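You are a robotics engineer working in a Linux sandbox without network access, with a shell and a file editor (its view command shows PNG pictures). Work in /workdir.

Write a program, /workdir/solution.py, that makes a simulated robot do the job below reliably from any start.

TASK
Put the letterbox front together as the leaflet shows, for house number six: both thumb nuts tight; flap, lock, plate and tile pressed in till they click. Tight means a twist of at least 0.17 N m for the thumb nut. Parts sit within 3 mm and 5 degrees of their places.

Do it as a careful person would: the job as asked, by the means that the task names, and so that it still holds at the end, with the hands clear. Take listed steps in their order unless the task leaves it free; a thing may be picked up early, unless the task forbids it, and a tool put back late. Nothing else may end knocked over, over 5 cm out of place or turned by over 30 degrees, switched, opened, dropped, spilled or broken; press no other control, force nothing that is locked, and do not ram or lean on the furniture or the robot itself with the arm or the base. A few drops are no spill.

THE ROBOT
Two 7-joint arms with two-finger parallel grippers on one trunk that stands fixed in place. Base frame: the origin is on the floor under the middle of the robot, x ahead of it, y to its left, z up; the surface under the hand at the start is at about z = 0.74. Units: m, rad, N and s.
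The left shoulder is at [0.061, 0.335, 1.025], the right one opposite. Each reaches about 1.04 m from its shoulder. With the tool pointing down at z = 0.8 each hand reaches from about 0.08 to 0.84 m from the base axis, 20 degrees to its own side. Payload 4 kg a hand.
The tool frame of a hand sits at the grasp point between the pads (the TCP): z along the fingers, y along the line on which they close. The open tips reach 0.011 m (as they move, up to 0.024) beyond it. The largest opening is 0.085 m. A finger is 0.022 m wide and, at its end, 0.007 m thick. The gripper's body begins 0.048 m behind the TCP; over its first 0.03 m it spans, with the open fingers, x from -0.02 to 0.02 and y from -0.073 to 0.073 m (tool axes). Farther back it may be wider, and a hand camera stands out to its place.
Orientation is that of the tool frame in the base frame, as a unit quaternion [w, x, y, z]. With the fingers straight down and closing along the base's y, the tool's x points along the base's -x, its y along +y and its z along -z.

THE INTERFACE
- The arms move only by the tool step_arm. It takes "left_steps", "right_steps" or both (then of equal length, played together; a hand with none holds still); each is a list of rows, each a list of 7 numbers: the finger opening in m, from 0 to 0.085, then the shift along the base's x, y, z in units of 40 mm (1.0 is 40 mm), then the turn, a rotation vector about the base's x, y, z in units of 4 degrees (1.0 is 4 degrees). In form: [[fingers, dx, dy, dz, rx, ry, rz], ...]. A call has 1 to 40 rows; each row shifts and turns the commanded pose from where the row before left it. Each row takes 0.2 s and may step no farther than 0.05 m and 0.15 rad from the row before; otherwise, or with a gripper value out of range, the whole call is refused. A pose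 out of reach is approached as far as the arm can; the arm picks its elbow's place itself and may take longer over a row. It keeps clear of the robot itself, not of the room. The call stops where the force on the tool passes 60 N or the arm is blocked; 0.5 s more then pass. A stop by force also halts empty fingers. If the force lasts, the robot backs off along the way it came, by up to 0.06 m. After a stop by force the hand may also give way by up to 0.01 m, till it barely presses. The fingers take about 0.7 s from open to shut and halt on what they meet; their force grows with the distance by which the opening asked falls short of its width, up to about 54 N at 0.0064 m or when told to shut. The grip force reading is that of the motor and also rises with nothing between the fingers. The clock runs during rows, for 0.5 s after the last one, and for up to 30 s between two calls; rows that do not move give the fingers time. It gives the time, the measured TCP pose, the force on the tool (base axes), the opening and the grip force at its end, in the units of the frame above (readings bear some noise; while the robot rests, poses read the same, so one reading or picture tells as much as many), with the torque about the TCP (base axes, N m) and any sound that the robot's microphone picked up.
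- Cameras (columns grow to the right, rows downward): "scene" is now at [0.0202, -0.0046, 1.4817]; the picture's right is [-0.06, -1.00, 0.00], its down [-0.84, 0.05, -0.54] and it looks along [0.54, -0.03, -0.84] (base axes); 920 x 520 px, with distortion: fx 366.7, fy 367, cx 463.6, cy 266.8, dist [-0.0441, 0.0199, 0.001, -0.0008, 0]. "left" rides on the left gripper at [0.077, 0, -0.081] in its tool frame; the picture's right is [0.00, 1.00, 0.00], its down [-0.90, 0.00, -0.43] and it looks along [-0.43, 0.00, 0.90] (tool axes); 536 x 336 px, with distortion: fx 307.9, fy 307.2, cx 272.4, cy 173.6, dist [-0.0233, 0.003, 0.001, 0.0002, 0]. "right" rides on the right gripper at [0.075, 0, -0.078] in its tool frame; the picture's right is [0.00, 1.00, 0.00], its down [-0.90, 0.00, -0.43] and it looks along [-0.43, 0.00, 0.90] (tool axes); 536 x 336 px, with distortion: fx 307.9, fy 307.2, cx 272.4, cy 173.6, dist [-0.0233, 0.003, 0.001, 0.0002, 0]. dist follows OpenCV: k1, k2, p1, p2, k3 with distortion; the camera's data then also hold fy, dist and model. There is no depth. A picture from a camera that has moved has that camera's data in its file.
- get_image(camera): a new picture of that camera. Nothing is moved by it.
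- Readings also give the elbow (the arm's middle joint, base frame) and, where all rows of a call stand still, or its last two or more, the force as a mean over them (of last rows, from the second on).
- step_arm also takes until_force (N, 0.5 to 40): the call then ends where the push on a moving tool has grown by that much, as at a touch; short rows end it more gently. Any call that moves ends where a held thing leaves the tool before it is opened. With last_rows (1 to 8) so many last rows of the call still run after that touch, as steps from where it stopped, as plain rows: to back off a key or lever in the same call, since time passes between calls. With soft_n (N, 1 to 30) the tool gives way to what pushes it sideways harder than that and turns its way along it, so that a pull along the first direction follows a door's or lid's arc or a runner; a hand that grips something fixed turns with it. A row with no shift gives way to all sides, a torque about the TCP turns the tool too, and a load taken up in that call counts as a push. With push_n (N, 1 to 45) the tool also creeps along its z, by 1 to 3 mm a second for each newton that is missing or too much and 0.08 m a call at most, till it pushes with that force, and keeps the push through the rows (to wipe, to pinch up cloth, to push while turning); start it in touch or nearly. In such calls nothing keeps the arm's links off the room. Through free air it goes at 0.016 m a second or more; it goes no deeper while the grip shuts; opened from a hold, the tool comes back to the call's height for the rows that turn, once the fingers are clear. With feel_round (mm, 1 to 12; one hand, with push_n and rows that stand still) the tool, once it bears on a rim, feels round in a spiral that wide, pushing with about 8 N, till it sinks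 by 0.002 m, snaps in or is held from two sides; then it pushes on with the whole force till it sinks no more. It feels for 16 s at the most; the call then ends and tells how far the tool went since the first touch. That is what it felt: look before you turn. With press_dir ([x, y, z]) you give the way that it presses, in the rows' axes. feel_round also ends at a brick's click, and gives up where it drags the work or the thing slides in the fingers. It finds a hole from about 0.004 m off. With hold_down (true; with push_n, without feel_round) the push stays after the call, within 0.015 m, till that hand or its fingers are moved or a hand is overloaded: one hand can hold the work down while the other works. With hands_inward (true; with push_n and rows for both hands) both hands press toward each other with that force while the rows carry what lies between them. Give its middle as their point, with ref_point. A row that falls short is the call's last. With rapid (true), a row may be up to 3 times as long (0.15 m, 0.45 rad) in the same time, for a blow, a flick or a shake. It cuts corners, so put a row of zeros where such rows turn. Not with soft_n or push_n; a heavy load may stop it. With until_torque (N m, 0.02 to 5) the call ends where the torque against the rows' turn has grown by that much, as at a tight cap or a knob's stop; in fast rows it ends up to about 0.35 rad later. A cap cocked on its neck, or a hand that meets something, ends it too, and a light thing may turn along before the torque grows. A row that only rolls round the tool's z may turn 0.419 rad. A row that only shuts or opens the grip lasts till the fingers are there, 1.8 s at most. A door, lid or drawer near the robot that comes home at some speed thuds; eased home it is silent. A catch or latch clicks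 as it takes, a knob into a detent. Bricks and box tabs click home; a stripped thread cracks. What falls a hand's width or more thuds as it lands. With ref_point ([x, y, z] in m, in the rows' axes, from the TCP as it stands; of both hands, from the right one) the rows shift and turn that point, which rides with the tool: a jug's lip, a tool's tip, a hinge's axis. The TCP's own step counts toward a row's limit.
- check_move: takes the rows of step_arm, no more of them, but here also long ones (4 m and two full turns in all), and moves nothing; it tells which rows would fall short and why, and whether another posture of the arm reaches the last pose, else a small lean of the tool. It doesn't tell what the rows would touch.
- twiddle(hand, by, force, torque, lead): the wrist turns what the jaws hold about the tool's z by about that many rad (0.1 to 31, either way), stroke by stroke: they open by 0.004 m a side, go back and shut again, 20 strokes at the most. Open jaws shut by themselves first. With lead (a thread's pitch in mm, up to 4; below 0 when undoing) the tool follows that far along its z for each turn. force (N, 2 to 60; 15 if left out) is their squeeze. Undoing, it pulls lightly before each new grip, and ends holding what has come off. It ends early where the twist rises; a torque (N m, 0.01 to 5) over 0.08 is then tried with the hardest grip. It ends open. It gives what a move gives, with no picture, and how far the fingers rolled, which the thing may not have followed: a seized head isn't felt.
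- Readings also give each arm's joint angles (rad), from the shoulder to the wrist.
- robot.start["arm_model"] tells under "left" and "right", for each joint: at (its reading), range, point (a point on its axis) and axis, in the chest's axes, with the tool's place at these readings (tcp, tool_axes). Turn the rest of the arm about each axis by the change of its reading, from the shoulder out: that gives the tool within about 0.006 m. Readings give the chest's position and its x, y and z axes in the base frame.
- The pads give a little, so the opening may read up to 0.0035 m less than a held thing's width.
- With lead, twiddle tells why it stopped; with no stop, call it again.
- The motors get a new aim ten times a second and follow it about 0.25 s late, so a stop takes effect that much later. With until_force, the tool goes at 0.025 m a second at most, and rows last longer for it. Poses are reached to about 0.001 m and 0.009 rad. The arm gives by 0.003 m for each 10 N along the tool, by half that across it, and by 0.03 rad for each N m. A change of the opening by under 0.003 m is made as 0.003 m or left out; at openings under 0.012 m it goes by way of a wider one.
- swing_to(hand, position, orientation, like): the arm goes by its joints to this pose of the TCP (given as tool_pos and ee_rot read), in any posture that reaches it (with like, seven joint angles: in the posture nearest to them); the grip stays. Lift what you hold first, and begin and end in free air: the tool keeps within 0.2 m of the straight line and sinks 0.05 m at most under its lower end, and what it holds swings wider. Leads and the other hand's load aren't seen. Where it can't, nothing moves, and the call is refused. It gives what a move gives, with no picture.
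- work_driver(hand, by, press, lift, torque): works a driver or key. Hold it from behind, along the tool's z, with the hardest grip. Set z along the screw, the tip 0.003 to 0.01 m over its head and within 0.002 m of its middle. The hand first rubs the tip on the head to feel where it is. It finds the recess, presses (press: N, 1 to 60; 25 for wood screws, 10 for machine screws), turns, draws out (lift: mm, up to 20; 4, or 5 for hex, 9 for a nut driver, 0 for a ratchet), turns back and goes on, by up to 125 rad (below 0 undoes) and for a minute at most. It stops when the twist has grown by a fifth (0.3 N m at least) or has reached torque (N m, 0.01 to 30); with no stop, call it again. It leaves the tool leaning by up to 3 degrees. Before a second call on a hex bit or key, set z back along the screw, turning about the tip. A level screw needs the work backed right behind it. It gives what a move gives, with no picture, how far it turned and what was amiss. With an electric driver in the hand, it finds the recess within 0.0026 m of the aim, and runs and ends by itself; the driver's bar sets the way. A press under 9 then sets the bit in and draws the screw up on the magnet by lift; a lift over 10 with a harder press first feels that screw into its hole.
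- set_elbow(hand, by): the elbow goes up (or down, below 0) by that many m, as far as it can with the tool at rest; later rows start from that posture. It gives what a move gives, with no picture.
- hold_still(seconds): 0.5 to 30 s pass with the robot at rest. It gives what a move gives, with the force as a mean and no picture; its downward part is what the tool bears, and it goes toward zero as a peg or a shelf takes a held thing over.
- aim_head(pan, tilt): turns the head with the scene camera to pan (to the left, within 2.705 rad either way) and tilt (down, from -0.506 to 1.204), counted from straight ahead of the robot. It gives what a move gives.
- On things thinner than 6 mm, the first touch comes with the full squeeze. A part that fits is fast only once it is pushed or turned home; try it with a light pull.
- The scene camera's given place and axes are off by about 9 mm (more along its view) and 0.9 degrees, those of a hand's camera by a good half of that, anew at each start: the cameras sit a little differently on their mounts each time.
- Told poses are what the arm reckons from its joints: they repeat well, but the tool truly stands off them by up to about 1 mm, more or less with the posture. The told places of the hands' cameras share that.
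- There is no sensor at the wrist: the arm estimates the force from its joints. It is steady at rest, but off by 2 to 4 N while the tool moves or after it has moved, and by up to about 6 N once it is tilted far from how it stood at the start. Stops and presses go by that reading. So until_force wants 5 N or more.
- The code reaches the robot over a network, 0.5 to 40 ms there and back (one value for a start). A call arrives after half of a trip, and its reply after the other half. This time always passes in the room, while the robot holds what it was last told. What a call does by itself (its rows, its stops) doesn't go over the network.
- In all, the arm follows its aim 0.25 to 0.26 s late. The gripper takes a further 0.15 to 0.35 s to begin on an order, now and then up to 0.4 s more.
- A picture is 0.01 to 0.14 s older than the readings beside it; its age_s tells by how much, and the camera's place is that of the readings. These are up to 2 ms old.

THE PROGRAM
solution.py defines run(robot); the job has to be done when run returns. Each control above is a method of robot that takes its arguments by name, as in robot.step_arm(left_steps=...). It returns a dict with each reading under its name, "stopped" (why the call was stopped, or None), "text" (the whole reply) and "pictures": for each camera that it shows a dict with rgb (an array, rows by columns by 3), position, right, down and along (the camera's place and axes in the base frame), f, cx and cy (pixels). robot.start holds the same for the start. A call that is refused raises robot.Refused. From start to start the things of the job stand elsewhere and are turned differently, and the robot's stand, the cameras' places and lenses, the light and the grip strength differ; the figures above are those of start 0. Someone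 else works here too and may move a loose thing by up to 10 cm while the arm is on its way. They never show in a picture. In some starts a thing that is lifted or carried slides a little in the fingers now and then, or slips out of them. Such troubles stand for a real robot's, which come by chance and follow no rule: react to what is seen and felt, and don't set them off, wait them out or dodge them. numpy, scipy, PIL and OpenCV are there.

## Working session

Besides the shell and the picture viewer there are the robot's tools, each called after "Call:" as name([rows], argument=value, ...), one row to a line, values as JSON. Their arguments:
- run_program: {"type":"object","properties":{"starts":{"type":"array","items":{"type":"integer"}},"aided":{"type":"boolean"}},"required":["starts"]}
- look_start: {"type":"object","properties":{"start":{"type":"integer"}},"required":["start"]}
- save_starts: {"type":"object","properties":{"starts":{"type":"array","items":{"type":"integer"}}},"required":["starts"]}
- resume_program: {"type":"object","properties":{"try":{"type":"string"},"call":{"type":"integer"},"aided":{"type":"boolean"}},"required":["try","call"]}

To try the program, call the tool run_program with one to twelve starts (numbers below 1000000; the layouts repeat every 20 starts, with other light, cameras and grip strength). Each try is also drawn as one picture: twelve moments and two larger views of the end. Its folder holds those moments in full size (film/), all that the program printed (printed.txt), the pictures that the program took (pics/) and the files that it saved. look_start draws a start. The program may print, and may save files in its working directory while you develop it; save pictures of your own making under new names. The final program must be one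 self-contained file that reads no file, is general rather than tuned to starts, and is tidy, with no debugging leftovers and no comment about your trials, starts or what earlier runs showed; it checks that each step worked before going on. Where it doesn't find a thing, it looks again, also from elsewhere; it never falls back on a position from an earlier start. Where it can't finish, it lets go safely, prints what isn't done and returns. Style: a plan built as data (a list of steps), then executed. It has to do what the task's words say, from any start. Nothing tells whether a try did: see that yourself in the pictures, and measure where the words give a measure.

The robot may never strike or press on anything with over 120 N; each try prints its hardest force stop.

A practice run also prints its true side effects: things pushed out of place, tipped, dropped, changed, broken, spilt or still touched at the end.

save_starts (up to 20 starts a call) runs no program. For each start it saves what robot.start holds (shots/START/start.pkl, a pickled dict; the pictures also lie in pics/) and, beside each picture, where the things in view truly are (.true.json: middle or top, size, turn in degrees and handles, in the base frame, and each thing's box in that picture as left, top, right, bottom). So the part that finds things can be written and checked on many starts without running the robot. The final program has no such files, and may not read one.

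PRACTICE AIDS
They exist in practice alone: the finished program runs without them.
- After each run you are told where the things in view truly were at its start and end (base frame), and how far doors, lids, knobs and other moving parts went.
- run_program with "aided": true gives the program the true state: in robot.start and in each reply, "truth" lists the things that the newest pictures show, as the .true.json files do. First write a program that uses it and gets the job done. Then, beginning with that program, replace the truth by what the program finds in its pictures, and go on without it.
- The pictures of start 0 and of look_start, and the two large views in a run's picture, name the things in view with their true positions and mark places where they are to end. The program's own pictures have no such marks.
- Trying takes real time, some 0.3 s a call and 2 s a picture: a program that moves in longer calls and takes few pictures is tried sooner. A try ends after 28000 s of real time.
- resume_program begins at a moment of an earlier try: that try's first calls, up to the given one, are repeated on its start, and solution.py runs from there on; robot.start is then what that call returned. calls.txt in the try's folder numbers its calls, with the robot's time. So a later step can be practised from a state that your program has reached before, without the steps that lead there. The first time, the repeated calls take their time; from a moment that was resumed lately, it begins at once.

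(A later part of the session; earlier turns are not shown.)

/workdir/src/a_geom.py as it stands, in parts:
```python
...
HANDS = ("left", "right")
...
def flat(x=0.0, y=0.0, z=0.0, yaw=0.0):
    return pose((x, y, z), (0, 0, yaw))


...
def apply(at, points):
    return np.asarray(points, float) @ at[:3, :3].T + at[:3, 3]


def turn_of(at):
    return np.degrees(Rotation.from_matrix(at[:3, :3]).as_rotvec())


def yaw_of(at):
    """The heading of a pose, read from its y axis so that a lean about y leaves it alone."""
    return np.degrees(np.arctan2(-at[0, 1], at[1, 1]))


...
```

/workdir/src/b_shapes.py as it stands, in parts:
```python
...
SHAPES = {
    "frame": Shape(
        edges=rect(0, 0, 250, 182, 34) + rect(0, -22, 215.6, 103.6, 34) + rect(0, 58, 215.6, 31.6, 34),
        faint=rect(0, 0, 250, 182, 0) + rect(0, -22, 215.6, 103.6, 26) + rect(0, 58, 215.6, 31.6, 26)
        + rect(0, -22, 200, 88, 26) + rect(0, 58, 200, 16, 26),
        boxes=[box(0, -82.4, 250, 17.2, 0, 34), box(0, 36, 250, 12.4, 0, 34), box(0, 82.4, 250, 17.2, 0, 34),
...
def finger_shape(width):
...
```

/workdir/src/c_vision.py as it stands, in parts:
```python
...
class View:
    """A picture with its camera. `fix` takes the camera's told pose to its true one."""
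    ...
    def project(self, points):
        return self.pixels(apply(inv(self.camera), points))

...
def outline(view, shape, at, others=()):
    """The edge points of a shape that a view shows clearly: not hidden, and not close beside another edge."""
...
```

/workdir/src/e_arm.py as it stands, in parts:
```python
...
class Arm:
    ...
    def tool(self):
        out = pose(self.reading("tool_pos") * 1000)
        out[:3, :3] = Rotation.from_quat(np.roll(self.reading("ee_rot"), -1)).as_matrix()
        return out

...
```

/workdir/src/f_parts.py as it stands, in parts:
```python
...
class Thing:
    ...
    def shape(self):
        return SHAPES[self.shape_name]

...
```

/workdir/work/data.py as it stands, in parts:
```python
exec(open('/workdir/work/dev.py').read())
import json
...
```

```bash
cd /workdir; grep "^#" runs/016_start20/log.txt | cut -c1-170
```

```text
# STEP flap
# spot hatch [595.0 300.0 740.0 0.0 0.0 105.0] 0.96
# spot panel [394.0 255.0 740.0 0.0 0.0 65.0] 0.93
# spot flap [340.0 -36.0 740.0 0.0 0.0 100.0] 0.99
# spot plate [706.0 -243.0 740.0 0.0 0.0 140.0] 0.78
# spot tile [496.0 -222.0 740.0 0.0 0.0 140.0] 0.98
# spot nut [415.0 -252.0 740.0 0.0 0.0 -0.0] 0.97
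# spot nut [424.0 -177.0 740.0 0.0 0.0 -0.0] 0.96
# spot lock [313.0 -237.0 740.0 0.0 0.0 55.0] 1.00
# calib [531.1 -20.2 739.7 -0.1 -0.4 -93.4] 1.00
# calib [531.2 -19.7 740.1 0.0 -0.4 -93.4] 1.00
# calib [538.8 -22.9 739.3 0.4 0.2 -93.5] 0.94
# calib [538.3 -22.6 739.9 -0.0 0.1 -93.4] 1.00
# fix [-1.3 -3.4 -1.7] [-0.1 -0.2 -0.0] [534.8 -21.3 740.0 0.0 0.0 -93.5] 0.43
# calib [532.7 -21.1 739.1 -0.2 0.5 -93.2] 1.00
# calib [533.3 -22.2 739.4 -0.0 0.4 -93.2] 0.99
# calib [535.4 -16.9 738.9 0.5 -0.4 -93.2] 0.98
# calib [535.8 -18.3 739.1 0.3 -0.5 -93.5] 1.00
# fix [-1.7 -2.8 -1.9] [-0.2 0.4 0.3] [534.2 -19.7 740.0 0.0 0.0 -93.4] 0.41
# chose left 1.59 [(-83, 632)]
# frame [534.2 -19.3 739.7 0.0 -0.0 -93.3] 1.00
# chose left 1.51 [(-25, 539)]
# sight flap [344.3 -44.0 740.1 0.0 -0.0 98.1] 0.93 24
# chose left 8.07 [(-29, 481), (-29, 477), (-59, 654), (-59, 646)]
# sight flap [344.2 -44.3 740.1 0.0 -0.0 98.2] 0.88 8
# gripped flap [344.8 -43.7 740.2 0.0 0.0 97.9] 0.90 offset [-0.4 0.9 -0.2 0.1 0.1 0.1]
# gripped free [-0.2 -0.0 0.1 0.1 0.6 0.0] 0.94
# held flap [-0.3 -0.0 0.3 0.0 -0.2 -0.0] 0.90
# base frame [534.3 -17.7 740.0 0.0 -0.0 -93.4] 1.00
# held flap [-0.6 0.0 0.1 0.0 0.3 0.1] 0.91
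# base frame [534.2 -17.7 740.2 0.0 -0.0 -93.3] 0.95
# landed 7.43 [-0.7 -0.1 7.4 -0.2 -0.2 -179.9]
# felt 1.13 [1.4 -0.2 1.1 -0.1 0.0 -179.9]
# pushed 1.20 [-9.3 7.9 30.4] -1.20 1
# chose left 1.70 [(-57, 677)]
# confirm flap [-0.4 0.7 0.0 0.0 -0.0 -0.0] 0.60 None
# STEP hatch
# chose left 1.49 [(-67, 586)]
# sight hatch [601.9 294.4 739.9 -0.0 -0.0 104.8] 0.88 24
# contrast -0.95
# sight hatch [601.9 294.5 740.0 0.0 0.0 -75.2] 1.00 2
# chose left 6.25 [(-72, 589), (-72, 585), (-58, 621), (-58, 613)]
# sight hatch [600.7 294.5 739.6 0.0 0.0 -75.2] 1.00 8
# gripped hatch [600.2 294.4 739.7 0.0 0.0 -75.0] 0.99 offset [0.7 -1.6 -0.7 -0.1 -0.1 0.3]
# gripped free [-0.0 -0.0 -0.0 -0.1 -0.0 0.0] 1.00
# held hatch [-0.0 -0.0 -0.2 -0.0 -0.1 -0.0] 0.99
# base frame [534.4 -19.3 740.0 -0.0 0.0 -93.2] 1.00
# held hatch [-0.1 -0.0 -0.3 -0.0 -0.2 -0.0] 1.00
# base frame [534.0 -21.9 740.0 -0.0 -0.0 -93.2] 0.91
# landed 7.75 [-0.4 0.8 7.8 -0.1 0.0 -0.1]
# felt 4.93 [1.0 -1.4 4.9 -1.6 -1.1 0.2]
# held hatch [-0.1 0.0 -0.9 -0.0 -1.1 -0.1] 0.96
# base frame [534.0 -21.9 739.9 -0.0 0.0 -93.2] 1.00
# held hatch [-0.1 0.0 -0.9 -0.0 -1.2 -0.1] 0.97
# base frame [534.0 -23.1 739.9 -0.0 -0.0 -93.2] 0.90
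# landed 8.19 [0.4 -0.3 8.2 0.0 -0.0 -0.1]
# felt 4.94 [-0.7 -1.1 4.9 -1.3 -1.1 -0.0]
# held hatch [-0.0 0.0 -0.8 -0.0 -1.1 -0.1] 0.97
# base frame [534.3 -23.2 739.9 -0.0 0.0 -93.2] 1.00
# held hatch [-0.1 0.0 -0.8 -0.0 -1.2 -0.1] 1.00
# base frame [534.2 -20.6 740.0 -0.0 -0.0 -93.3] 0.88
# landed 8.09 [-0.0 0.4 8.1 0.4 0.5 -0.4]
# felt 3.65 [1.1 -9.2 3.6 -0.1 -2.4 -1.5]
# FAILED hatch the hatch does not go in
# spot hatch [595.0 300.0 740.0 0.0 0.0 105.0] 0.96
# spot panel [394.0 255.0 740.0 0.0 0.0 65.0] 0.94
# spot plate [706.0 -243.0 740.0 0.0 0.0 140.0] 0.78
# spot tile [496.0 -222.0 740.0 0.0 0.0 140.0] 0.98
# spot nut [424.0 -177.0 740.0 0.0 0.0 -0.0] 0.97
# spot nut [415.0 -252.0 740.0 0.0 0.0 -0.0] 0.96
# spot lock [313.0 -237.0 740.0 0.0 0.0 55.0] 1.00
# chose right 1.76 [(-67, 616)]
# frame [528.4 -17.7 740.0 0.0 -0.0 -94.9] 1.00
# chose left 1.87 [(106, 561)]
# sight hatch [602.6 294.9 740.5 -0.0 0.0 104.9] 0.88 24
# contrast -0.78
# sight hatch [602.6 294.9 740.7 -0.0 -0.0 -75.1] 1.00 2
# chose left 6.23 [(-72, 590), (-72, 586), (-59, 617), (-59, 609)]
# sight hatch [602.4 295.3 740.7 -0.0 -0.0 -75.1] 0.89 8
# gripped hatch [602.9 295.3 740.5 0.0 -0.0 -75.6] 0.80 offset [1.4 -0.9 0.1 -0.2 0.2 -0.3]
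# gripped free [-0.3 -0.1 -0.2 -0.0 0.5 0.1] 0.91
# held hatch [-0.1 -0.1 -0.3 -0.0 -0.1 0.1] 0.97
# base frame [528.3 -13.1 739.9 -0.0 0.0 -94.7] 1.00
# held hatch [-0.3 -0.2 -0.4 0.0 -0.2 0.1] 1.00
# base frame [527.9 -16.9 740.0 -0.0 -0.0 -94.7] 0.87
# landed 8.33 [0.2 0.5 8.3 0.0 0.1 0.1]
# felt 1.12 [-1.2 -1.9 1.1 -1.0 -0.4 -0.3]
# chose left 1.53 [(-54, 608)]
# confirm hatch [-2.4 -0.4 0.1 0.0 0.0 0.0] 0.78 1.69
# STEP panel
# chose left 1.11 [(-94, 396)]
# sight panel [401.6 253.9 752.1 0.0 -0.0 63.1] 0.58 24
# contrast -1.65
# sight panel [401.6 253.9 752.1 0.0 0.0 -116.9] 0.96 2
# chose left 7.30 [(-103, 361), (-103, 355), (-56, 571), (-56, 562)]
# sight panel [401.6 253.9 752.4 0.0 0.0 -116.8] 0.92 8
# gripped panel [401.2 253.9 752.6 0.0 0.0 -116.8] 0.88 offset [0.7 -0.8 0.0 0.1 0.1 -0.1]
# gripped free [0.1 -0.0 0.2 0.0 0.2 0.0] 0.86
# held panel [0.1 -0.0 0.1 -0.0 -0.0 0.1] 0.72
# base frame [527.4 -12.4 740.0 -0.0 0.0 -94.6] 1.00
# held panel [0.0 0.0 -0.1 0.0 -0.2 0.1] 0.82
# base frame [527.3 -8.4 740.2 -0.0 -0.0 -94.5] 0.91
# landed 17.32 [0.8 -0.2 17.3 0.2 0.4 -0.1]
# felt 15.92 [2.7 -0.2 15.9 0.3 0.2 -0.1]
# held panel [-0.1 0.1 1.1 0.0 -0.6 0.3] 0.76
# base frame [528.0 -8.5 740.0 -0.0 0.0 -94.6] 1.00
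# held panel [-0.0 0.0 1.4 0.0 -0.3 0.4] 0.84
# base frame [527.9 -5.9 740.1 -0.0 -0.0 -94.5] 0.91
# landed 16.13 [-0.4 0.2 16.1 -0.1 -0.0 0.2]
# felt 14.43 [2.7 -0.1 14.4 0.2 -0.5 1.1]
# held panel [-0.2 0.0 2.5 0.0 0.5 0.3] 0.74
# base frame [528.0 -3.0 739.9 -0.0 0.0 -94.6] 1.00
# held panel [-0.4 -0.1 2.5 0.0 1.0 0.2] 0.70
# base frame [528.0 -6.9 739.9 -0.0 -0.0 -94.5] 0.91
# landed 14.83 [0.3 0.3 14.8 0.0 -0.0 -0.1]
# felt 13.12 [1.9 1.5 13.1 0.2 0.3 -0.1]
# FAILED panel the panel does not go in
# spot panel [394.0 255.0 740.0 0.0 0.0 65.0] 0.91
# spot plate [706.0 -243.0 740.0 0.0 0.0 140.0] 0.79
# spot tile [496.0 -222.0 740.0 0.0 0.0 140.0] 0.98
# spot nut [424.0 -177.0 740.0 0.0 0.0 -0.0] 0.97
# spot nut [415.0 -252.0 740.0 0.0 0.0 -0.0] 0.96
# spot lock [313.0 -237.0 740.0 0.0 0.0 65.0] 1.00
# chose right 1.76 [(-68, 613)]
# frame [527.8 -17.1 740.0 -0.0 -0.0 -94.7] 0.95
# chose left 1.26 [(74, 408)]
# sight panel [399.0 252.4 752.2 0.0 0.0 63.7] 0.56 24
# contrast -1.16
# sight panel [399.0 252.4 752.4 0.0 -0.0 -116.3] 0.95 2
# chose left 7.28 [(-103, 359), (-103, 353), (-56, 571), (-56, 562)]
# sight panel [399.3 252.9 752.5 0.0 -0.0 -116.3] 0.91 8
# gripped panel [399.2 253.8 752.5 0.0 -0.0 -116.2] 0.90 offset [-0.4 -0.8 0.5 0.1 0.0 0.3]
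# gripped free [-0.1 -0.0 0.0 0.0 0.2 -0.0] 0.90
# held panel [0.1 -0.1 0.5 0.0 0.3 0.1] 0.76
# base frame [526.9 -18.8 740.1 -0.0 -0.0 -94.6] 0.99
# held panel [0.1 0.0 0.1 0.0 -0.1 0.0] 0.86
# base frame [527.2 -14.8 740.2 -0.0 -0.0 -94.5] 0.90
# landed 1.59 [-0.0 -0.7 1.6 -0.0 -0.1 0.0]
# chose left 1.51 [(-53, 599)]
# confirm panel [-1.4 0.4 0.3 0.0 0.0 -0.1] 0.92 1.59
# STEP left nut
# chose right 1.34 [(-77, 435)]
# sight nut [428.9 -190.4 740.0 0.0 0.0 0.0] 0.98 24
# chose right 4.67 [(-81, 403), (-81, 398), (-78, 618), (-78, 609)]
# sight nut [429.1 -190.1 740.0 -0.0 0.0 0.1] 0.77 8
# gripped nut [428.9 -190.3 740.0 0.0 0.0 0.0] 0.63 offset [0.5 -0.1 0.2 0.1 -0.1 -0.1]
# gripped free [-0.3 -0.0 0.1 0.0 1.3 -0.0] 0.69
# held nut [0.7 0.0 0.6 -0.0 1.5 -0.0] 0.39
# base panel [493.4 -13.7 775.2 -0.0 0.0 -94.9] 0.71
# held nut [0.1 0.0 -0.1 0.0 0.9 -0.0] 0.33
# base panel [492.8 -13.6 775.0 -0.0 -0.0 -94.8] 0.54
# landed 7.15 [-0.0 0.5 7.2 -0.3 -0.1 120.0]
# twiddled ['head pan, tilt: [-0.002, 0.948]', 'fingers rolled: 14.486', 'strokes: 6'] 31.40
# twiddled ['head pan, tilt: [-0.002, 0.948]', 'fingers rolled: 12.566', 'strokes: 5'] 29.90
# twiddled ['fingers rolled: 10.996', 'strokes: 6', 'stopped: the twist at the wrist rose to the torque asked for'] 28.30
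# chose right 1.62 [(-45, 647)]
# confirm left nut [-0.7 -4.6 0.0 0.0 0.0 0.0] 0.44 None
# STEP right nut
# chose right 1.08 [(-38, 426)]
# sight nut [420.9 -268.3 740.0 0.0 0.0 -0.0] 0.98 24
# chose right 4.23 [(-41, 375), (-41, 369), (-34, 507), (-34, 496)]
# sight nut [420.5 -268.2 740.0 0.0 0.0 -0.0] 0.77 8
# gripped nut [420.1 -269.1 740.0 0.0 0.0 -0.0] 0.53 offset [-0.3 0.2 0.1 0.2 0.0 0.1]
# gripped free [0.0 -0.0 0.3 0.0 1.3 0.0] 0.82
# held nut [0.0 0.0 -0.2 -0.0 0.1 0.0] 0.49
# base panel [492.1 -13.5 775.1 -0.0 -0.0 -94.4] 0.71
# held nut [-0.5 -0.0 -0.6 0.0 -0.1 0.0] 0.26
# base panel [492.0 -13.6 775.0 0.0 -0.0 -94.1] 0.67
# landed 7.23 [-0.2 -0.2 7.2 0.0 -0.1 119.8]
# twiddled ['head pan, tilt: [-0.002, 0.948]', 'fingers rolled: 15.533', 'strokes: 6'] 31.30
# twiddled ['head pan, tilt: [-0.002, 0.948]', 'fingers rolled: 12.566', 'strokes: 5'] 30.20
# twiddled ['fingers rolled: 9.652', 'strokes: 6', 'stopped: the twist at the wrist rose to the torque asked for'] 30.10
# chose right 1.37 [(-60, 533)]
# confirm right nut [1.5 1.0 -0.0 -0.0 -0.0 0.0] 0.48 None
# STEP lock
# chose right 0.83 [(-67, 325)]
# sight lock [316.4 -252.4 740.0 -0.0 -0.0 -92.3] 0.65 24
# chose left 4.04 [(-27, 437), (-27, 439), (-54, 674), (-54, 669)]
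# sight lock [314.9 -250.6 740.0 -0.0 0.0 -92.6] 0.62 8
# gripped lock [313.9 -250.6 740.0 -0.0 0.0 -92.9] 0.63 offset [0.9 -1.3 0.8 -0.1 0.1 -0.1]
# gripped free [-0.4 0.0 1.6 -0.0 3.0 -0.0] 0.74
# held lock [0.8 -0.0 -1.6 0.0 -0.4 0.0] 0.69
# base panel [492.2 -12.3 775.2 0.0 0.0 -94.3] 0.88
# held lock [0.3 -0.1 -0.8 0.0 2.2 0.0] 0.63
# base panel [492.3 -12.0 775.2 0.0 -0.0 -94.4] 0.69
# landed 7.34 [0.1 0.5 7.3 -0.1 0.1 -0.4]
# chose left 1.47 [(-52, 587)]
# base panel [491.9 -12.0 775.0 0.0 -0.0 -94.3] 0.86
# keyway -14.00 0.46
# chose left 8.63 [(-39, 558), (-25, 558)]
# chose left 1.50 [(-23, 597)]
# base panel [491.4 -12.3 775.2 -0.0 0.0 -94.3] 0.73
# keyway 1.00 0.35
# pushed 0.10 [-1.8 0.8 11.4] -4.60 1
# chose left 1.51 [(-23, 602)]
# confirm lock [-2.2 0.4 0.0 0.0 -0.0 -0.0] 0.86 None
# STEP plate
# chose right 1.96 [(-74, 686)]
# FAILED plate swing_to was refused: it found no way there; nothing moved
# FAILED plate swing_to was refused: it found no way there; nothing moved
# FAILED plate swing_to was refused: it found no way there; nothing moved
```

```bash
cd /workdir; grep -n "STEP\|twidd " runs/016_start20/log.txt -A1 | grep "\[" | cut -c1-200; sed -n '/\[334\]/,/\[340\]/p' runs/016_start20/log.txt | cut -c1-220; grep -n "picture" runs/016_start20/log.txt | awk '{print $2}' | tr '\n' ' '
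cat > work/dev.py <<'EOF'
import sys,pickle,glob,os
def note(*a): pass
for f in sorted(glob.glob('/workdir/src/[a-x]_*.py')): exec(compile(open(f).read(),f,'exec'))
np.set_printoptions(suppress=True,precision=2,linewidth=200)
def show(at): return np.r_[at[:3,3],turn_of(inv(flat(yaw=yaw_of(at)))@at)[:2],yaw_of(at)].round(2)
def load(run,n,fix=None,hand=None):
    if isinstance(n,int): n='p%03d'%n
    d=pickle.load(open(glob.glob(f'/workdir/runs/{run}*/{n}.pkl')[0],'rb'))
    if fix is None: fix=d.get('fix')
    v=View(d['pic'],np.eye(4) if fix is None else fix); v.last=d['last']; v.truth=d.get('truth'); v.state=d.get('state')
    hand=hand or d.get('hand'); v.hand=hand
    if hand in HANDS:
        q=v.last[hand+'_ee_rot']; T=np.eye(4); T[:3,:3]=Rotation.from_quat(q[1:]+q[:1]).as_matrix(); T[:3,3]=np.array(v.last[hand+'_tool_pos'])*1000
        v.tool=T; v.fingers=[(finger_shape(v.last[hand+'_width']*1000),T)]
    return v
def draw(v,items,z=2,crop=None,others=()):
    im=cv2.resize((255*(np.clip(v.rgb[:,:,::-1],0,255)/255.)**.7).astype(np.uint8),None,fx=z,fy=z,interpolation=cv2.INTER_CUBIC)
    for k,(s,at) in enumerate(items):
        s=SHAPES[s] if isinstance(s,str) else s
        P=outline(v,s,at,others)
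        for p in v.project(apply(at,P[:,:3])): cv2.circle(im,tuple(int(k) for k in np.round((p+.5)*z-.5)),1,[(0,0,255),(0,255,0),(255,0,0),(0,255,255)][k%4],-1)
    if crop is not None:
        c,r=crop; u=np.round(v.project(np.array(c,float))*z).astype(int); R=int(r*z)
        im=np.pad(im,((R,R),(R,R),(0,0)))[max(u[1],0):max(u[1],0)+2*R,max(u[0],0):max(u[0],0)+2*R]
    return im
def sheet(ims,cols,name='a'):
    h=max(i.shape[0] for i in ims); w=max(i.shape[1] for i in ims)
    ims=[np.pad(i,((0,h-i.shape[0]),(0,w-i.shape[1]),(0,0))) for i in ims]
    while len(ims)%cols: ims.append(0*ims[0])
    cv2.imwrite(f'/workdir/work/{name}.png',np.vstack([np.hstack(ims[i:i+cols]) for i in range(0,len(ims),cols)]))
EOF
```

```text
6-  [5] 24.2 aim_h r {'pan': 0.0, 'tilt': 0.95} [300.3 -479.7 1080.0 0.1 -0.1 90.0] F [-0.4, -1.6, -2.4] w 85.3 j [-0.8 -0.1 -0.2 1.8 -0.0 1.4 -1.0] 
98-# chose left 1.49 [(-67, 586)]
228-# chose left 1.11 [(-94, 396)]
352-# chose right 1.34 [(-77, 435)]
384:  [250] 509.1 twidd r {'by': 20.0, 'force': 20, 'torque': 0.28, 'lead': 1.0} [501.1 72.2 814.4 0.5 0.2 34.4] F [0.1, -0.3, -2.0] w 38.1 j [1.0 0.9 0.6 1.2 -0.5 1.1 -2.9] ['fingers rolled: 14.486',
385-# twiddled ['head pan, tilt: [-0.002, 0.948]', 'fingers rolled: 14.486', 'strokes: 6'] 31.40
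386:  [251] 568.4 twidd r {'by': 20.0, 'force': 20, 'torque': 0.28, 'lead': 1.0} [501.3 71.7 812.9 -0.1 -0.1 33.9] F [0.2, -1.0, 0.1] w 37.5 j [1.0 1.0 0.6 1.2 -0.6 1.1 -2.9] ['fingers rolled: 12.566'
387-# twiddled ['head pan, tilt: [-0.002, 0.948]', 'fingers rolled: 12.566', 'strokes: 5'] 29.90
388:  [252] 635.1 twidd r {'by': 20.0, 'force': 20, 'torque': 0.28, 'lead': 1.0} [500.4 72.4 811.3 0.0 -0.3 177.5] F [-0.7, -0.5, -1.4] w 37.2 j [0.8 0.9 0.0 1.2 -0.0 1.0 -0.8] ['fingers rolled: 10.99
389-# twiddled ['fingers rolled: 10.996', 'strokes: 6', 'stopped: the twist at the wrist rose to the torque asked for'] 28.30
396-# chose right 1.08 [(-38, 426)]
424:  [276] 721.3 twidd r {'by': 20.0, 'force': 20, 'torque': 0.28, 'lead': 1.0} [486.8 -99.3 814.3 -0.1 -0.1 5.8] F [-0.8, -1.4, -0.3] w 37.2 j [1.0 0.8 0.8 1.7 -0.7 0.9 -2.9] ['fingers rolled: 15.53
425-# twiddled ['head pan, tilt: [-0.002, 0.948]', 'fingers rolled: 15.533', 'strokes: 6'] 31.30
426:  [277] 780.7 twidd r {'by': 20.0, 'force': 20, 'torque': 0.28, 'lead': 1.0} [486.9 -99.5 813.2 0.2 0.2 6.2] F [1.0, -0.4, -1.1] w 37.2 j [1.0 0.8 0.8 1.7 -0.7 1.0 -2.9] ['fingers rolled: 12.566',
427-# twiddled ['head pan, tilt: [-0.002, 0.948]', 'fingers rolled: 12.566', 'strokes: 5'] 30.20
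428:  [278] 844.4 twidd r {'by': 20.0, 'force': 20, 'torque': 0.28, 'lead': 1.0} [487.1 -99.9 813.1 -0.1 -0.4 161.2] F [1.0, -0.2, -2.5] w 36.3 j [0.6 0.7 0.1 1.7 -0.1 0.8 -0.7] ['fingers rolled: 9.65
429-# twiddled ['fingers rolled: 9.652', 'strokes: 6', 'stopped: the twist at the wrist rose to the torque asked for'] 30.10
436-# chose right 0.83 [(-67, 325)]
506-# chose right 1.96 [(-74, 686)]
[6] [8] [10] [12] [14] [18] [20] [22] [24] [27] [30] [33] [40] [43] [45] [64] [67] [70] [75] [78] [80] [88] [90] [98] [100] [114] [117] [122] [125] [132] [135] [137] [147] [150] [153] [157] [160] [162] [170] [172] [180] [182] [196] [199] [204] [207] [212] [215] [217] [226] [231] [234] [241] [244] [246] [256] [259] [262] [267] [270] [272] [282] [285] [290] [297] [300] [302] [311] [322] [336] 
```

```bash
cd /workdir; cat > work/pv.py <<'EOF'
exec(open('/workdir/work/dev.py').read())
run=sys.argv[1]; z=float(sys.argv[2]); cols=int(sys.argv[3]); ims=[]
for n in sys.argv[4:]:
    v=load(run,int(n)); items=[]
    if os.environ.get('O') and v.state and v.hand in HANDS:
        s=v.state
        if s['load']: items.append((s['load'][0],v.tool@s['load'][1]))
        items.append(('panel',s['frame']@s['fitted']['panel'][1]) if 'panel' in s['fitted'] else ('frame',s['frame']))
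    im=draw(v,items,z=z); cv2.putText(im,n,(5,20),0,.7,(0,0,255),2); ims.append(im)
sheet(ims,cols)
EOF
python3 work/pv.py 016 0.8 4 27 33 43 45 67 75 78 80 150 160 162 226 244 246 256 285 300 302 311 336; tail -12 runs/016_start20/log.txt | cut -c1-200
```

```text
# chose right 1.96 [(-74, 686)]
  [338] 923.3 step_ l  [300.4 480.6 1080.2 -0.1 -0.1 -90.2] F [0.7, -0.2, 1.4] w 84.9 j [0.6 0.8 2.2 1.8 2.5 -1.8 -3.1] 
  [339] REFUSED swing_to was refused: it found no way there; nothing moved
# FAILED plate swing_to was refused: it found no way there; nothing moved
  [340] 924.7 step_ l  [300.5 480.4 1080.1 -0.2 -0.1 -90.2] F [0.5, -0.3, 1.5] w 84.9 j [0.6 0.8 2.2 1.8 2.5 -1.8 -3.1] 
  [341] REFUSED swing_to was refused: it found no way there; nothing moved
# FAILED plate swing_to was refused: it found no way there; nothing moved
  [342] 926.0 step_ l  [300.1 479.4 1079.9 0.1 -0.1 -89.8] F [1.3, 0.1, 0.6] w 84.9 j [0.6 0.8 2.2 1.8 2.5 -1.8 -3.1] 
  [343] REFUSED swing_to was refused: it found no way there; nothing moved
# FAILED plate swing_to was refused: it found no way there; nothing moved
  [344] 927.3 step_ l  [300.1 480.6 1080.0 0.1 -0.1 -89.8] F [1.1, -0.3, 0.4] w 84.9 j [0.6 0.8 2.2 1.8 2.5 -1.8 -3.1] 
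  [345] REFUSED swing_to was refused: it found no way there; nothing moved
```

View /workdir/work/a.png

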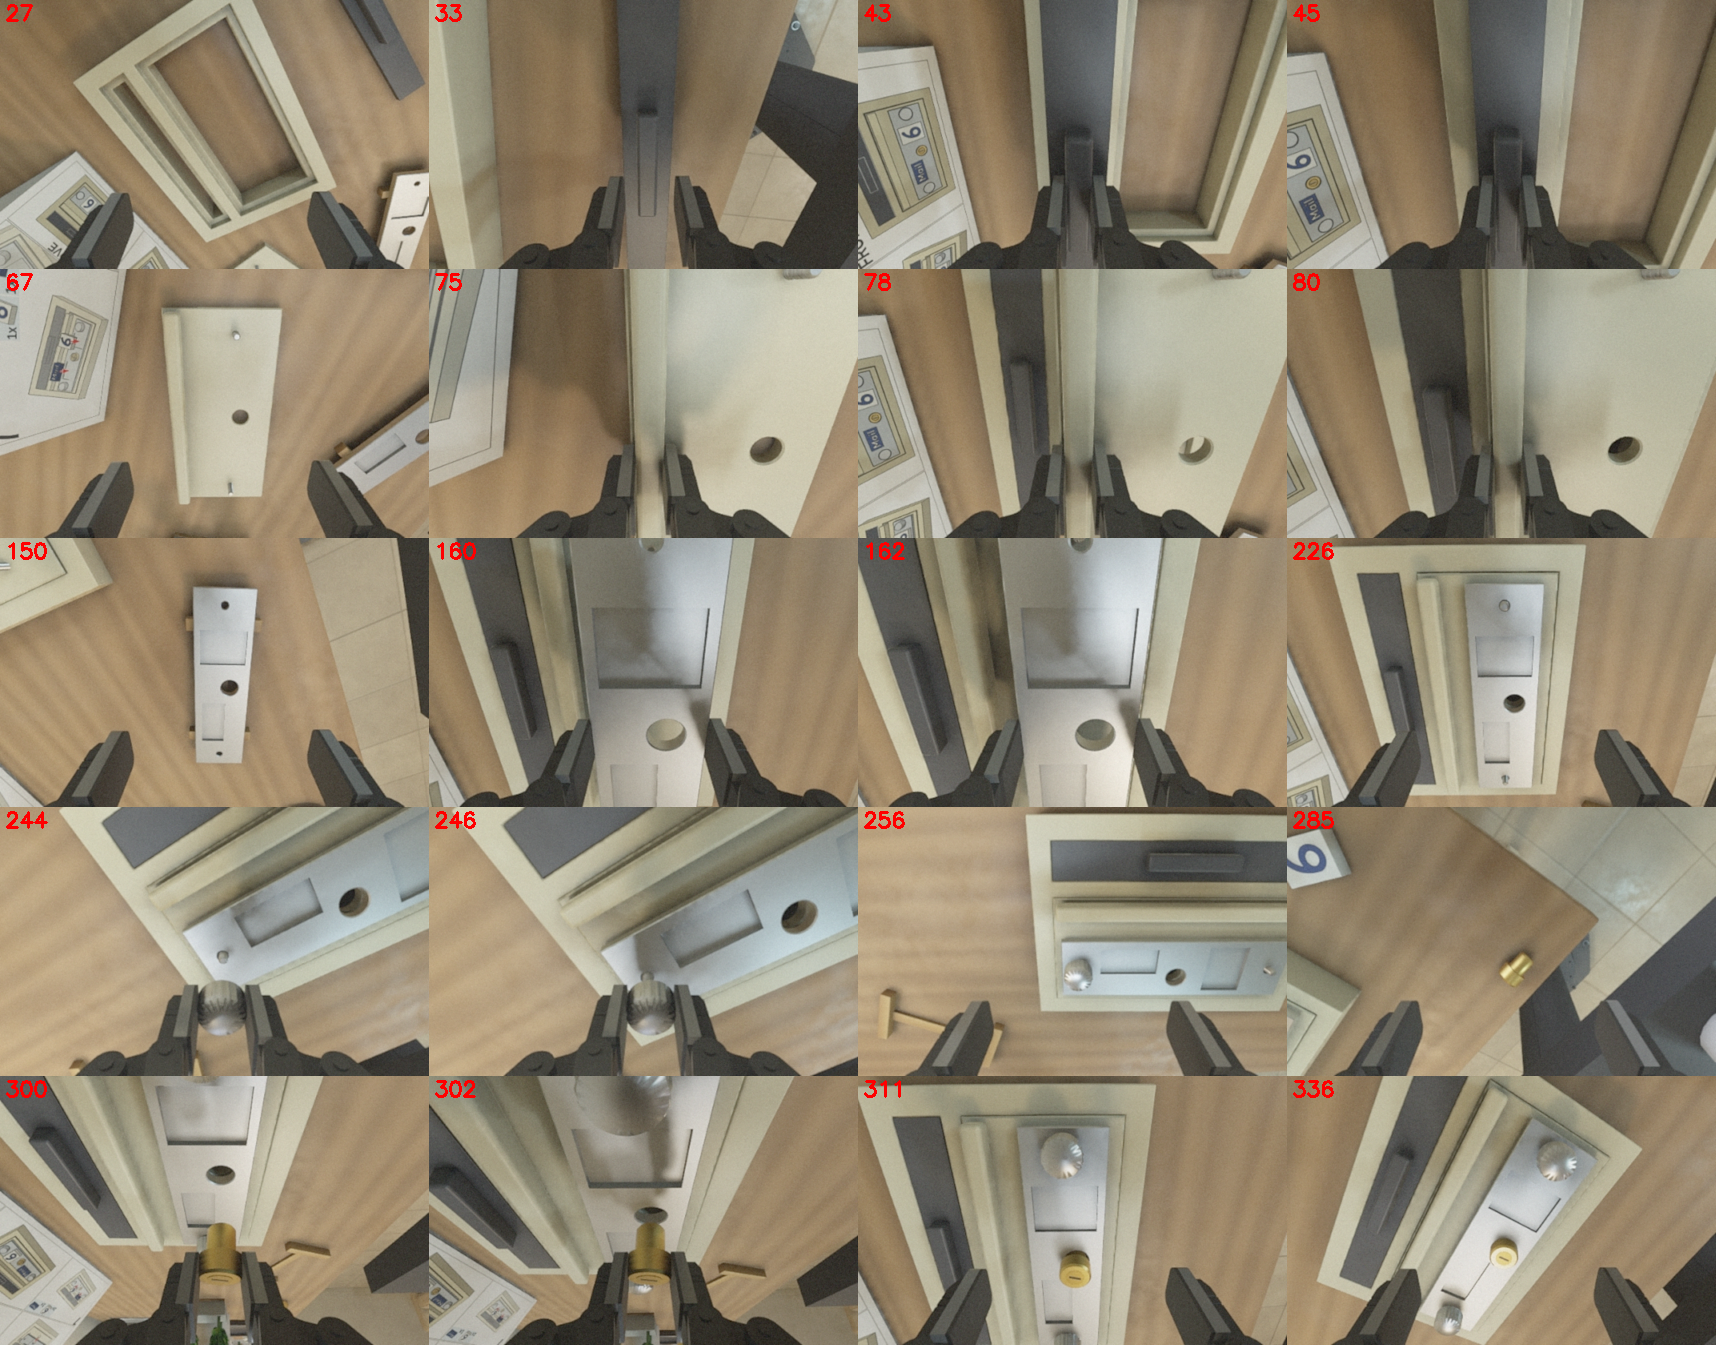

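```bash
cd /workdir; sed -n '/STEP lock/,/STEP plate/p' runs/016_start20/log.txt | grep "step_\|swing" | cut -c1-175 | sed 's/step_ //' | awk 'NR<=16 || NR%4==0'; grep "swing" runs/016_start20/log.txt | cut -c1-170; sed -n '/STEP plate/,$p' runs/016_start20/log.txt | head -3 | cut -c1-200
```

```text
  [284] 850.6 r  [343.8 -276.6 865.0 -0.1 -0.1 125.1] F [0.7, -0.9, -1.5] w 84.9 j [0.5 0.3 0.3 2.3 -0.1 0.6 -1.0] 
  [287] 853.9 r  [299.7 -479.5 1080.3 0.5 -0.0 90.2] F [2.0, -1.9, -1.5] w 84.9 j [0.2 -0.1 0.6 1.8 0.1 1.4 -1.1] 
  [288] 857.1 swing r  [299.6 -480.4 1080.2 -0.0 -0.2 90.1] F [1.2, -2.3, -2.5] w 84.9 j [-0.8 -0.1 -0.2 1.8 -0.0 1.4 -1.0] 
  [289] 864.5 l  [317.6 -229.4 793.2 0.1 45.0 87.8] F [-0.9, 0.0, 0.5] w 36.9 j [0.4 1.1 -0.9 1.9 2.5 0.2 -1.5] 
  [291] 865.4 l  [316.1 -229.5 789.6 0.0 45.0 87.3] F [0.8, -0.4, 0.2] w 36.9 j [0.4 1.1 -0.9 1.9 2.5 0.2 -1.5] 
  [292] 867.7 l {'until_force': 6} [316.4 -228.6 765.9 0.0 45.0 87.3] F [0.5, -0.5, 0.9] w 36.9 j [0.3 1.2 -0.9 1.9 2.6 0.3 -1.5] 
  [293] 868.6 l  [316.2 -228.5 766.7 0.0 45.0 87.3] F [0.0, 0.2, 0.7] w 36.9 j [0.3 1.2 -0.9 1.9 2.6 0.3 -1.5] 
  [294] 869.5 l  [316.3 -228.6 766.7 0.0 45.0 87.3] F [0.0, 0.3, 0.8] w 36.9 j [0.3 1.2 -0.9 1.9 2.6 0.3 -1.5] 
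  [295] 870.4 l  [315.3 -228.6 765.8 0.0 45.0 87.3] F [0.0, -0.8, 0.6] w 36.9 j [0.3 1.2 -0.9 1.9 2.6 0.3 -1.5] 
  [296] 871.9 l  [315.2 -228.6 765.9 0.0 45.0 87.3] F [0.0, -0.8, 0.8] w 22.9 j [0.3 1.2 -0.9 1.9 2.6 0.3 -1.5] 
  [298] 873.1 l  [316.0 -228.1 796.4 0.0 45.0 87.3] F [0.5, 0.3, -0.7] w 22.9 j [0.4 1.1 -0.9 1.9 2.5 0.2 -1.5] 
  [299] 876.8 l  [483.4 -26.6 865.0 -0.5 -31.9 85.7] F [0.0, -0.8, -0.2] w 22.9 j [1.2 1.2 0.9 0.9 2.8 -1.6 -2.1] 
  [301] 878.3 l  [484.8 -23.8 831.7 -0.0 -31.9 85.9] F [1.3, -0.5, -1.2] w 22.9 j [1.2 1.2 0.9 0.9 2.8 -1.6 -2.0] 
  [303] 879.3 l  [484.8 -24.0 830.2 -0.0 -31.9 85.9] F [0.8, -0.7, -0.8] w 22.9 j [1.2 1.2 0.9 0.9 2.8 -1.6 -2.0] 
  [304] 880.2 l  [484.3 -24.5 830.0 -0.0 -31.9 85.3] F [1.5, -0.2, -0.2] w 22.9 j [1.2 1.2 1.0 0.9 2.7 -1.6 -2.0] 
  [305] 881.1 l  [484.4 -24.1 828.6 -0.0 -31.9 85.3] F [1.0, 0.1, -0.7] w 22.9 j [1.2 1.2 1.0 0.9 2.7 -1.6 -2.0] 
  [310] 888.5 l  [481.4 -49.4 858.1 0.5 -0.3 85.5] F [0.6, -0.4, 0.2] w 85.3 j [1.2 0.9 0.9 1.3 2.4 -1.2 -1.7] 
  [316] 895.9 l  [484.2 -14.3 820.0 0.3 0.1 101.4] F [1.8, -0.8, 1.5] w 22.9 j [1.1 0.9 0.9 1.5 2.4 -1.1 -1.9] 
  [321] 901.6 l  [499.1 -45.7 857.1 -0.2 -0.0 115.7] F [-0.3, 0.7, 0.8] w 85.3 j [1.2 1.0 1.0 1.3 2.4 -1.3 -2.2] 
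  [326] 907.3 l  [483.3 -14.9 840.5 0.1 -0.1 115.6] F [0.0, 0.5, 0.7] w 0.0 j [1.2 0.9 1.0 1.4 2.3 -1.2 -2.1] 
  [330] 912.3 l  [483.7 -15.4 823.5 0.1 0.5 115.8] F [-1.8, 0.8, 12.6] w 0.0 j [1.2 0.9 1.0 1.5 2.3 -1.1 -2.1] 
  [335] 917.9 l  [498.3 -46.3 875.9 0.1 0.2 115.9] F [1.1, 0.2, -1.1] w 84.9 j [1.2 0.9 1.0 1.3 2.4 -1.3 -2.2] 
  [3] 12.4 swing l  [299.8 480.0 1080.2 0.2 -0.1 -90.1] F [2.4, 1.9, 0.2] w 85.3 j [-0.8 -0.1 -0.2 1.8 -0.0 1.4 -1.0] 
  [4] 23.1 swing r  [300.3 -479.7 1080.1 0.1 -0.1 90.0] F [-0.3, -1.6, -2.5] w 85.3 j [-0.8 -0.1 -0.2 1.8 -0.0 1.4 -1.0] 
  [16] 56.5 swing r  [300.0 -479.9 1080.4 0.2 0.1 89.9] F [1.4, -3.0, -0.5] w 85.3 j [-1.0 -0.1 -0.4 1.8 -0.0 1.4 -1.0] 
  [112] 200.8 swing l  [300.3 479.9 1080.1 -0.3 0.2 -89.8] F [1.5, 1.1, -0.6] w 20.5 j [-0.8 -0.1 -0.3 1.8 -0.0 1.4 -1.0] 
  [120] 218.4 swing r  [299.5 -480.3 1080.3 0.0 -0.2 90.0] F [-0.1, 0.3, -0.6] w 85.3 j [-0.9 -0.1 -0.3 1.8 -0.0 1.4 -1.0] 
  [194] 368.4 swing l  [300.3 479.9 1080.4 -0.1 0.1 -90.0] F [-0.5, 0.5, -0.2] w 64.5 j [-0.9 -0.1 -0.4 1.8 -0.0 1.4 -1.0] 
  [202] 385.4 swing r  [300.0 -479.7 1080.5 -0.1 -0.1 89.8] F [0.7, -0.6, -2.1] w 85.3 j [-0.9 -0.1 -0.3 1.8 -0.0 1.4 -1.0] 
  [229] 425.1 swing l  [299.9 479.9 1079.7 -0.2 0.0 -89.8] F [1.4, 0.7, -0.3] w 85.3 j [-0.9 -0.1 -0.3 1.8 -0.0 1.4 -1.0] 
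  [288] 857.1 swing r  [299.6 -480.4 1080.2 -0.0 -0.2 90.1] F [1.2, -2.3, -2.5] w 84.9 j [-0.8 -0.1 -0.2 1.8 -0.0 1.4 -1.0] 
  [339] REFUSED swing_to was refused: it found no way there; nothing moved
# FAILED plate swing_to was refused: it found no way there; nothing moved
  [341] REFUSED swing_to was refused: it found no way there; nothing moved
# FAILED plate swing_to was refused: it found no way there; nothing moved
  [343] REFUSED swing_to was refused: it found no way there; nothing moved
# FAILED plate swing_to was refused: it found no way there; nothing moved
  [345] REFUSED swing_to was refused: it found no way there; nothing moved
# STEP plate
# chose right 1.96 [(-74, 686)]
  [338] 923.3 step_ l  [300.4 480.6 1080.2 -0.1 -0.1 -90.2] F [0.7, -0.2, 1.4] w 84.9 j [0.6 0.8 2.2 1.8 2.5 -1.8 -3.1] 
```

```bash
cd /workdir && ls && ls src work runs | head -120 && wc -l src/*.py && cat work/mk.sh && cat work/dbg.py
```

```text
__pycache__
pics
runs
shots
solution.py
src
start0
work
runs:
002_start1
003_start0
004_start0
005_start0
006_start0
007_start0
008_start0
009_start0
010_start0
011_start0
012_start0
013_start0
014_start0
015_start20
015_start21
015_start22
015_start23
015_start24
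015_start25
015_start26
015_start27
015_start28
015_start29
016_start20

src:
a_geom.py
b_shapes.py
c_vision.py
d_finder.py
e_arm.py
f_parts.py
g_bench.py
h_job.py

work:
a.png
b.png
base.py
c.png
cal_frame.npy
cal_r.npy
cal_rframe.npy
d.png
data.py
dbg.py
dev.py
dims.py
fix0_left.npy
fix0_right.npy
m0.png
m1.png
m2.png
m3.png
m4.png
meas.py
meas2.py
meas3.py
meas4.py
mk.sh
pv.py
t1.py
t10.py
t2.py
t3.py
t4.py
t5.py
t6.py
t7.py
t8.py
t9.py
v0.py
x1.py
x2.py
x3.py
x_common.py
   67 src/a_geom.py
   94 src/b_shapes.py
  238 src/c_vision.py
  119 src/d_finder.py
  168 src/e_arm.py
  102 src/f_parts.py
  184 src/g_bench.py
  275 src/h_job.py
 1247 total
#!/bin/bash
cd /workdir; cat src/[a-x]_*.py work/dbg.py "$@" > solution.py; python3 -m py_compile solution.py


# ---- debug layer
import pickle, time
np.set_printoptions(suppress=True,precision=2,linewidth=220)
def show(at): return np.r_[at[:3,3],turn_of(inv(flat(yaw=yaw_of(at)))@at)[:2],yaw_of(at)].round(2)
def showt(at): return show(at@inv(DOWN))
_log=open('log.txt','w')
def _fmt(x):
    if isinstance(x,np.ndarray) and x.shape==(4,4): x=show(x)
    if isinstance(x,np.ndarray): return '['+' '.join(f'{v:.1f}' for v in x.ravel())+']'
    return f'{x:.2f}' if isinstance(x,(float,np.floating)) else str(x)
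def note(*a):
    s=' '.join(_fmt(x) for x in a); print('#',s,file=_log,flush=True)
    if a[0] in ('FAILED',): print(f'[{Link.n}]',s[:150])
_call=Link.call
KNOWN=('time_s','left_','right_','chest','head pan','left joints allow','right joints allow')
Link.n=0
def _dbg_call(self,control,**a):
    Link.n+=1
    try: r=_call(self,control,**a)
    except Failed as e: print(f'  [{Link.n}] REFUSED',e,file=_log,flush=True); raise
    if control=='get_image':
        pic=dict(r['pictures'][a['camera']]); arm=[x for x in Link.job.arms if x.name==a['camera']]
        pickle.dump(dict(pic=pic,last={k:v for k,v in self.readings.items() if k not in('pictures','truth')},truth=r.get('truth'),hand=a['camera'],fix=arm[0].fix if arm else None,
            state=dict(frame=Link.job.frame,fitted={k:(t.kind,t.at) for k,t in Link.job.fitted.items()},loose=[(t.shape_name,t.at) for t in Link.job.loose],load=(arm[0].load.shape_name,arm[0].load.at) if arm and arm[0].load else None)),open(f'p{Link.n:03d}.pkl','wb'))
        print(f'  [{Link.n}] picture',a['camera'],file=_log,flush=True)
    elif control=='check_move':
        if 'fall short' in r['text']: print(f'  [{Link.n}] check',r['text'][:200].replace('\n',' '),file=_log,flush=True)
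    else:
        h=a.get('hand') or ('left' if 'left_steps' in a else 'right')
        q=r[h+'_ee_rot']; T=pose(np.array(r[h+'_tool_pos'])*1000); T[:3,:3]=Rotation.from_quat(np.roll(q,-1)).as_matrix()
        extra=[l[:130] for l in r['text'].split('\n') if not l.startswith(KNOWN)]
        print(f'  [{Link.n}] {r["time_s"]} {control[:5]} {h[0]}',{k:v for k,v in a.items() if not k.endswith('_steps') and k not in('hand','position','orientation','like')} or '',_fmt(showt(T)),'F',r[h+'_ft_force'],'w',round(r[h+'_width']*1000,1),'j',_fmt(np.array(r[h+'_joint angles'])),extra or '',file=_log,flush=True)
    return r
Link.call=_dbg_call
_init=Bench.__init__
def _dbg_init(self,robot): _init(self,robot); Link.job=self
Bench.__init__=_dbg_init
```

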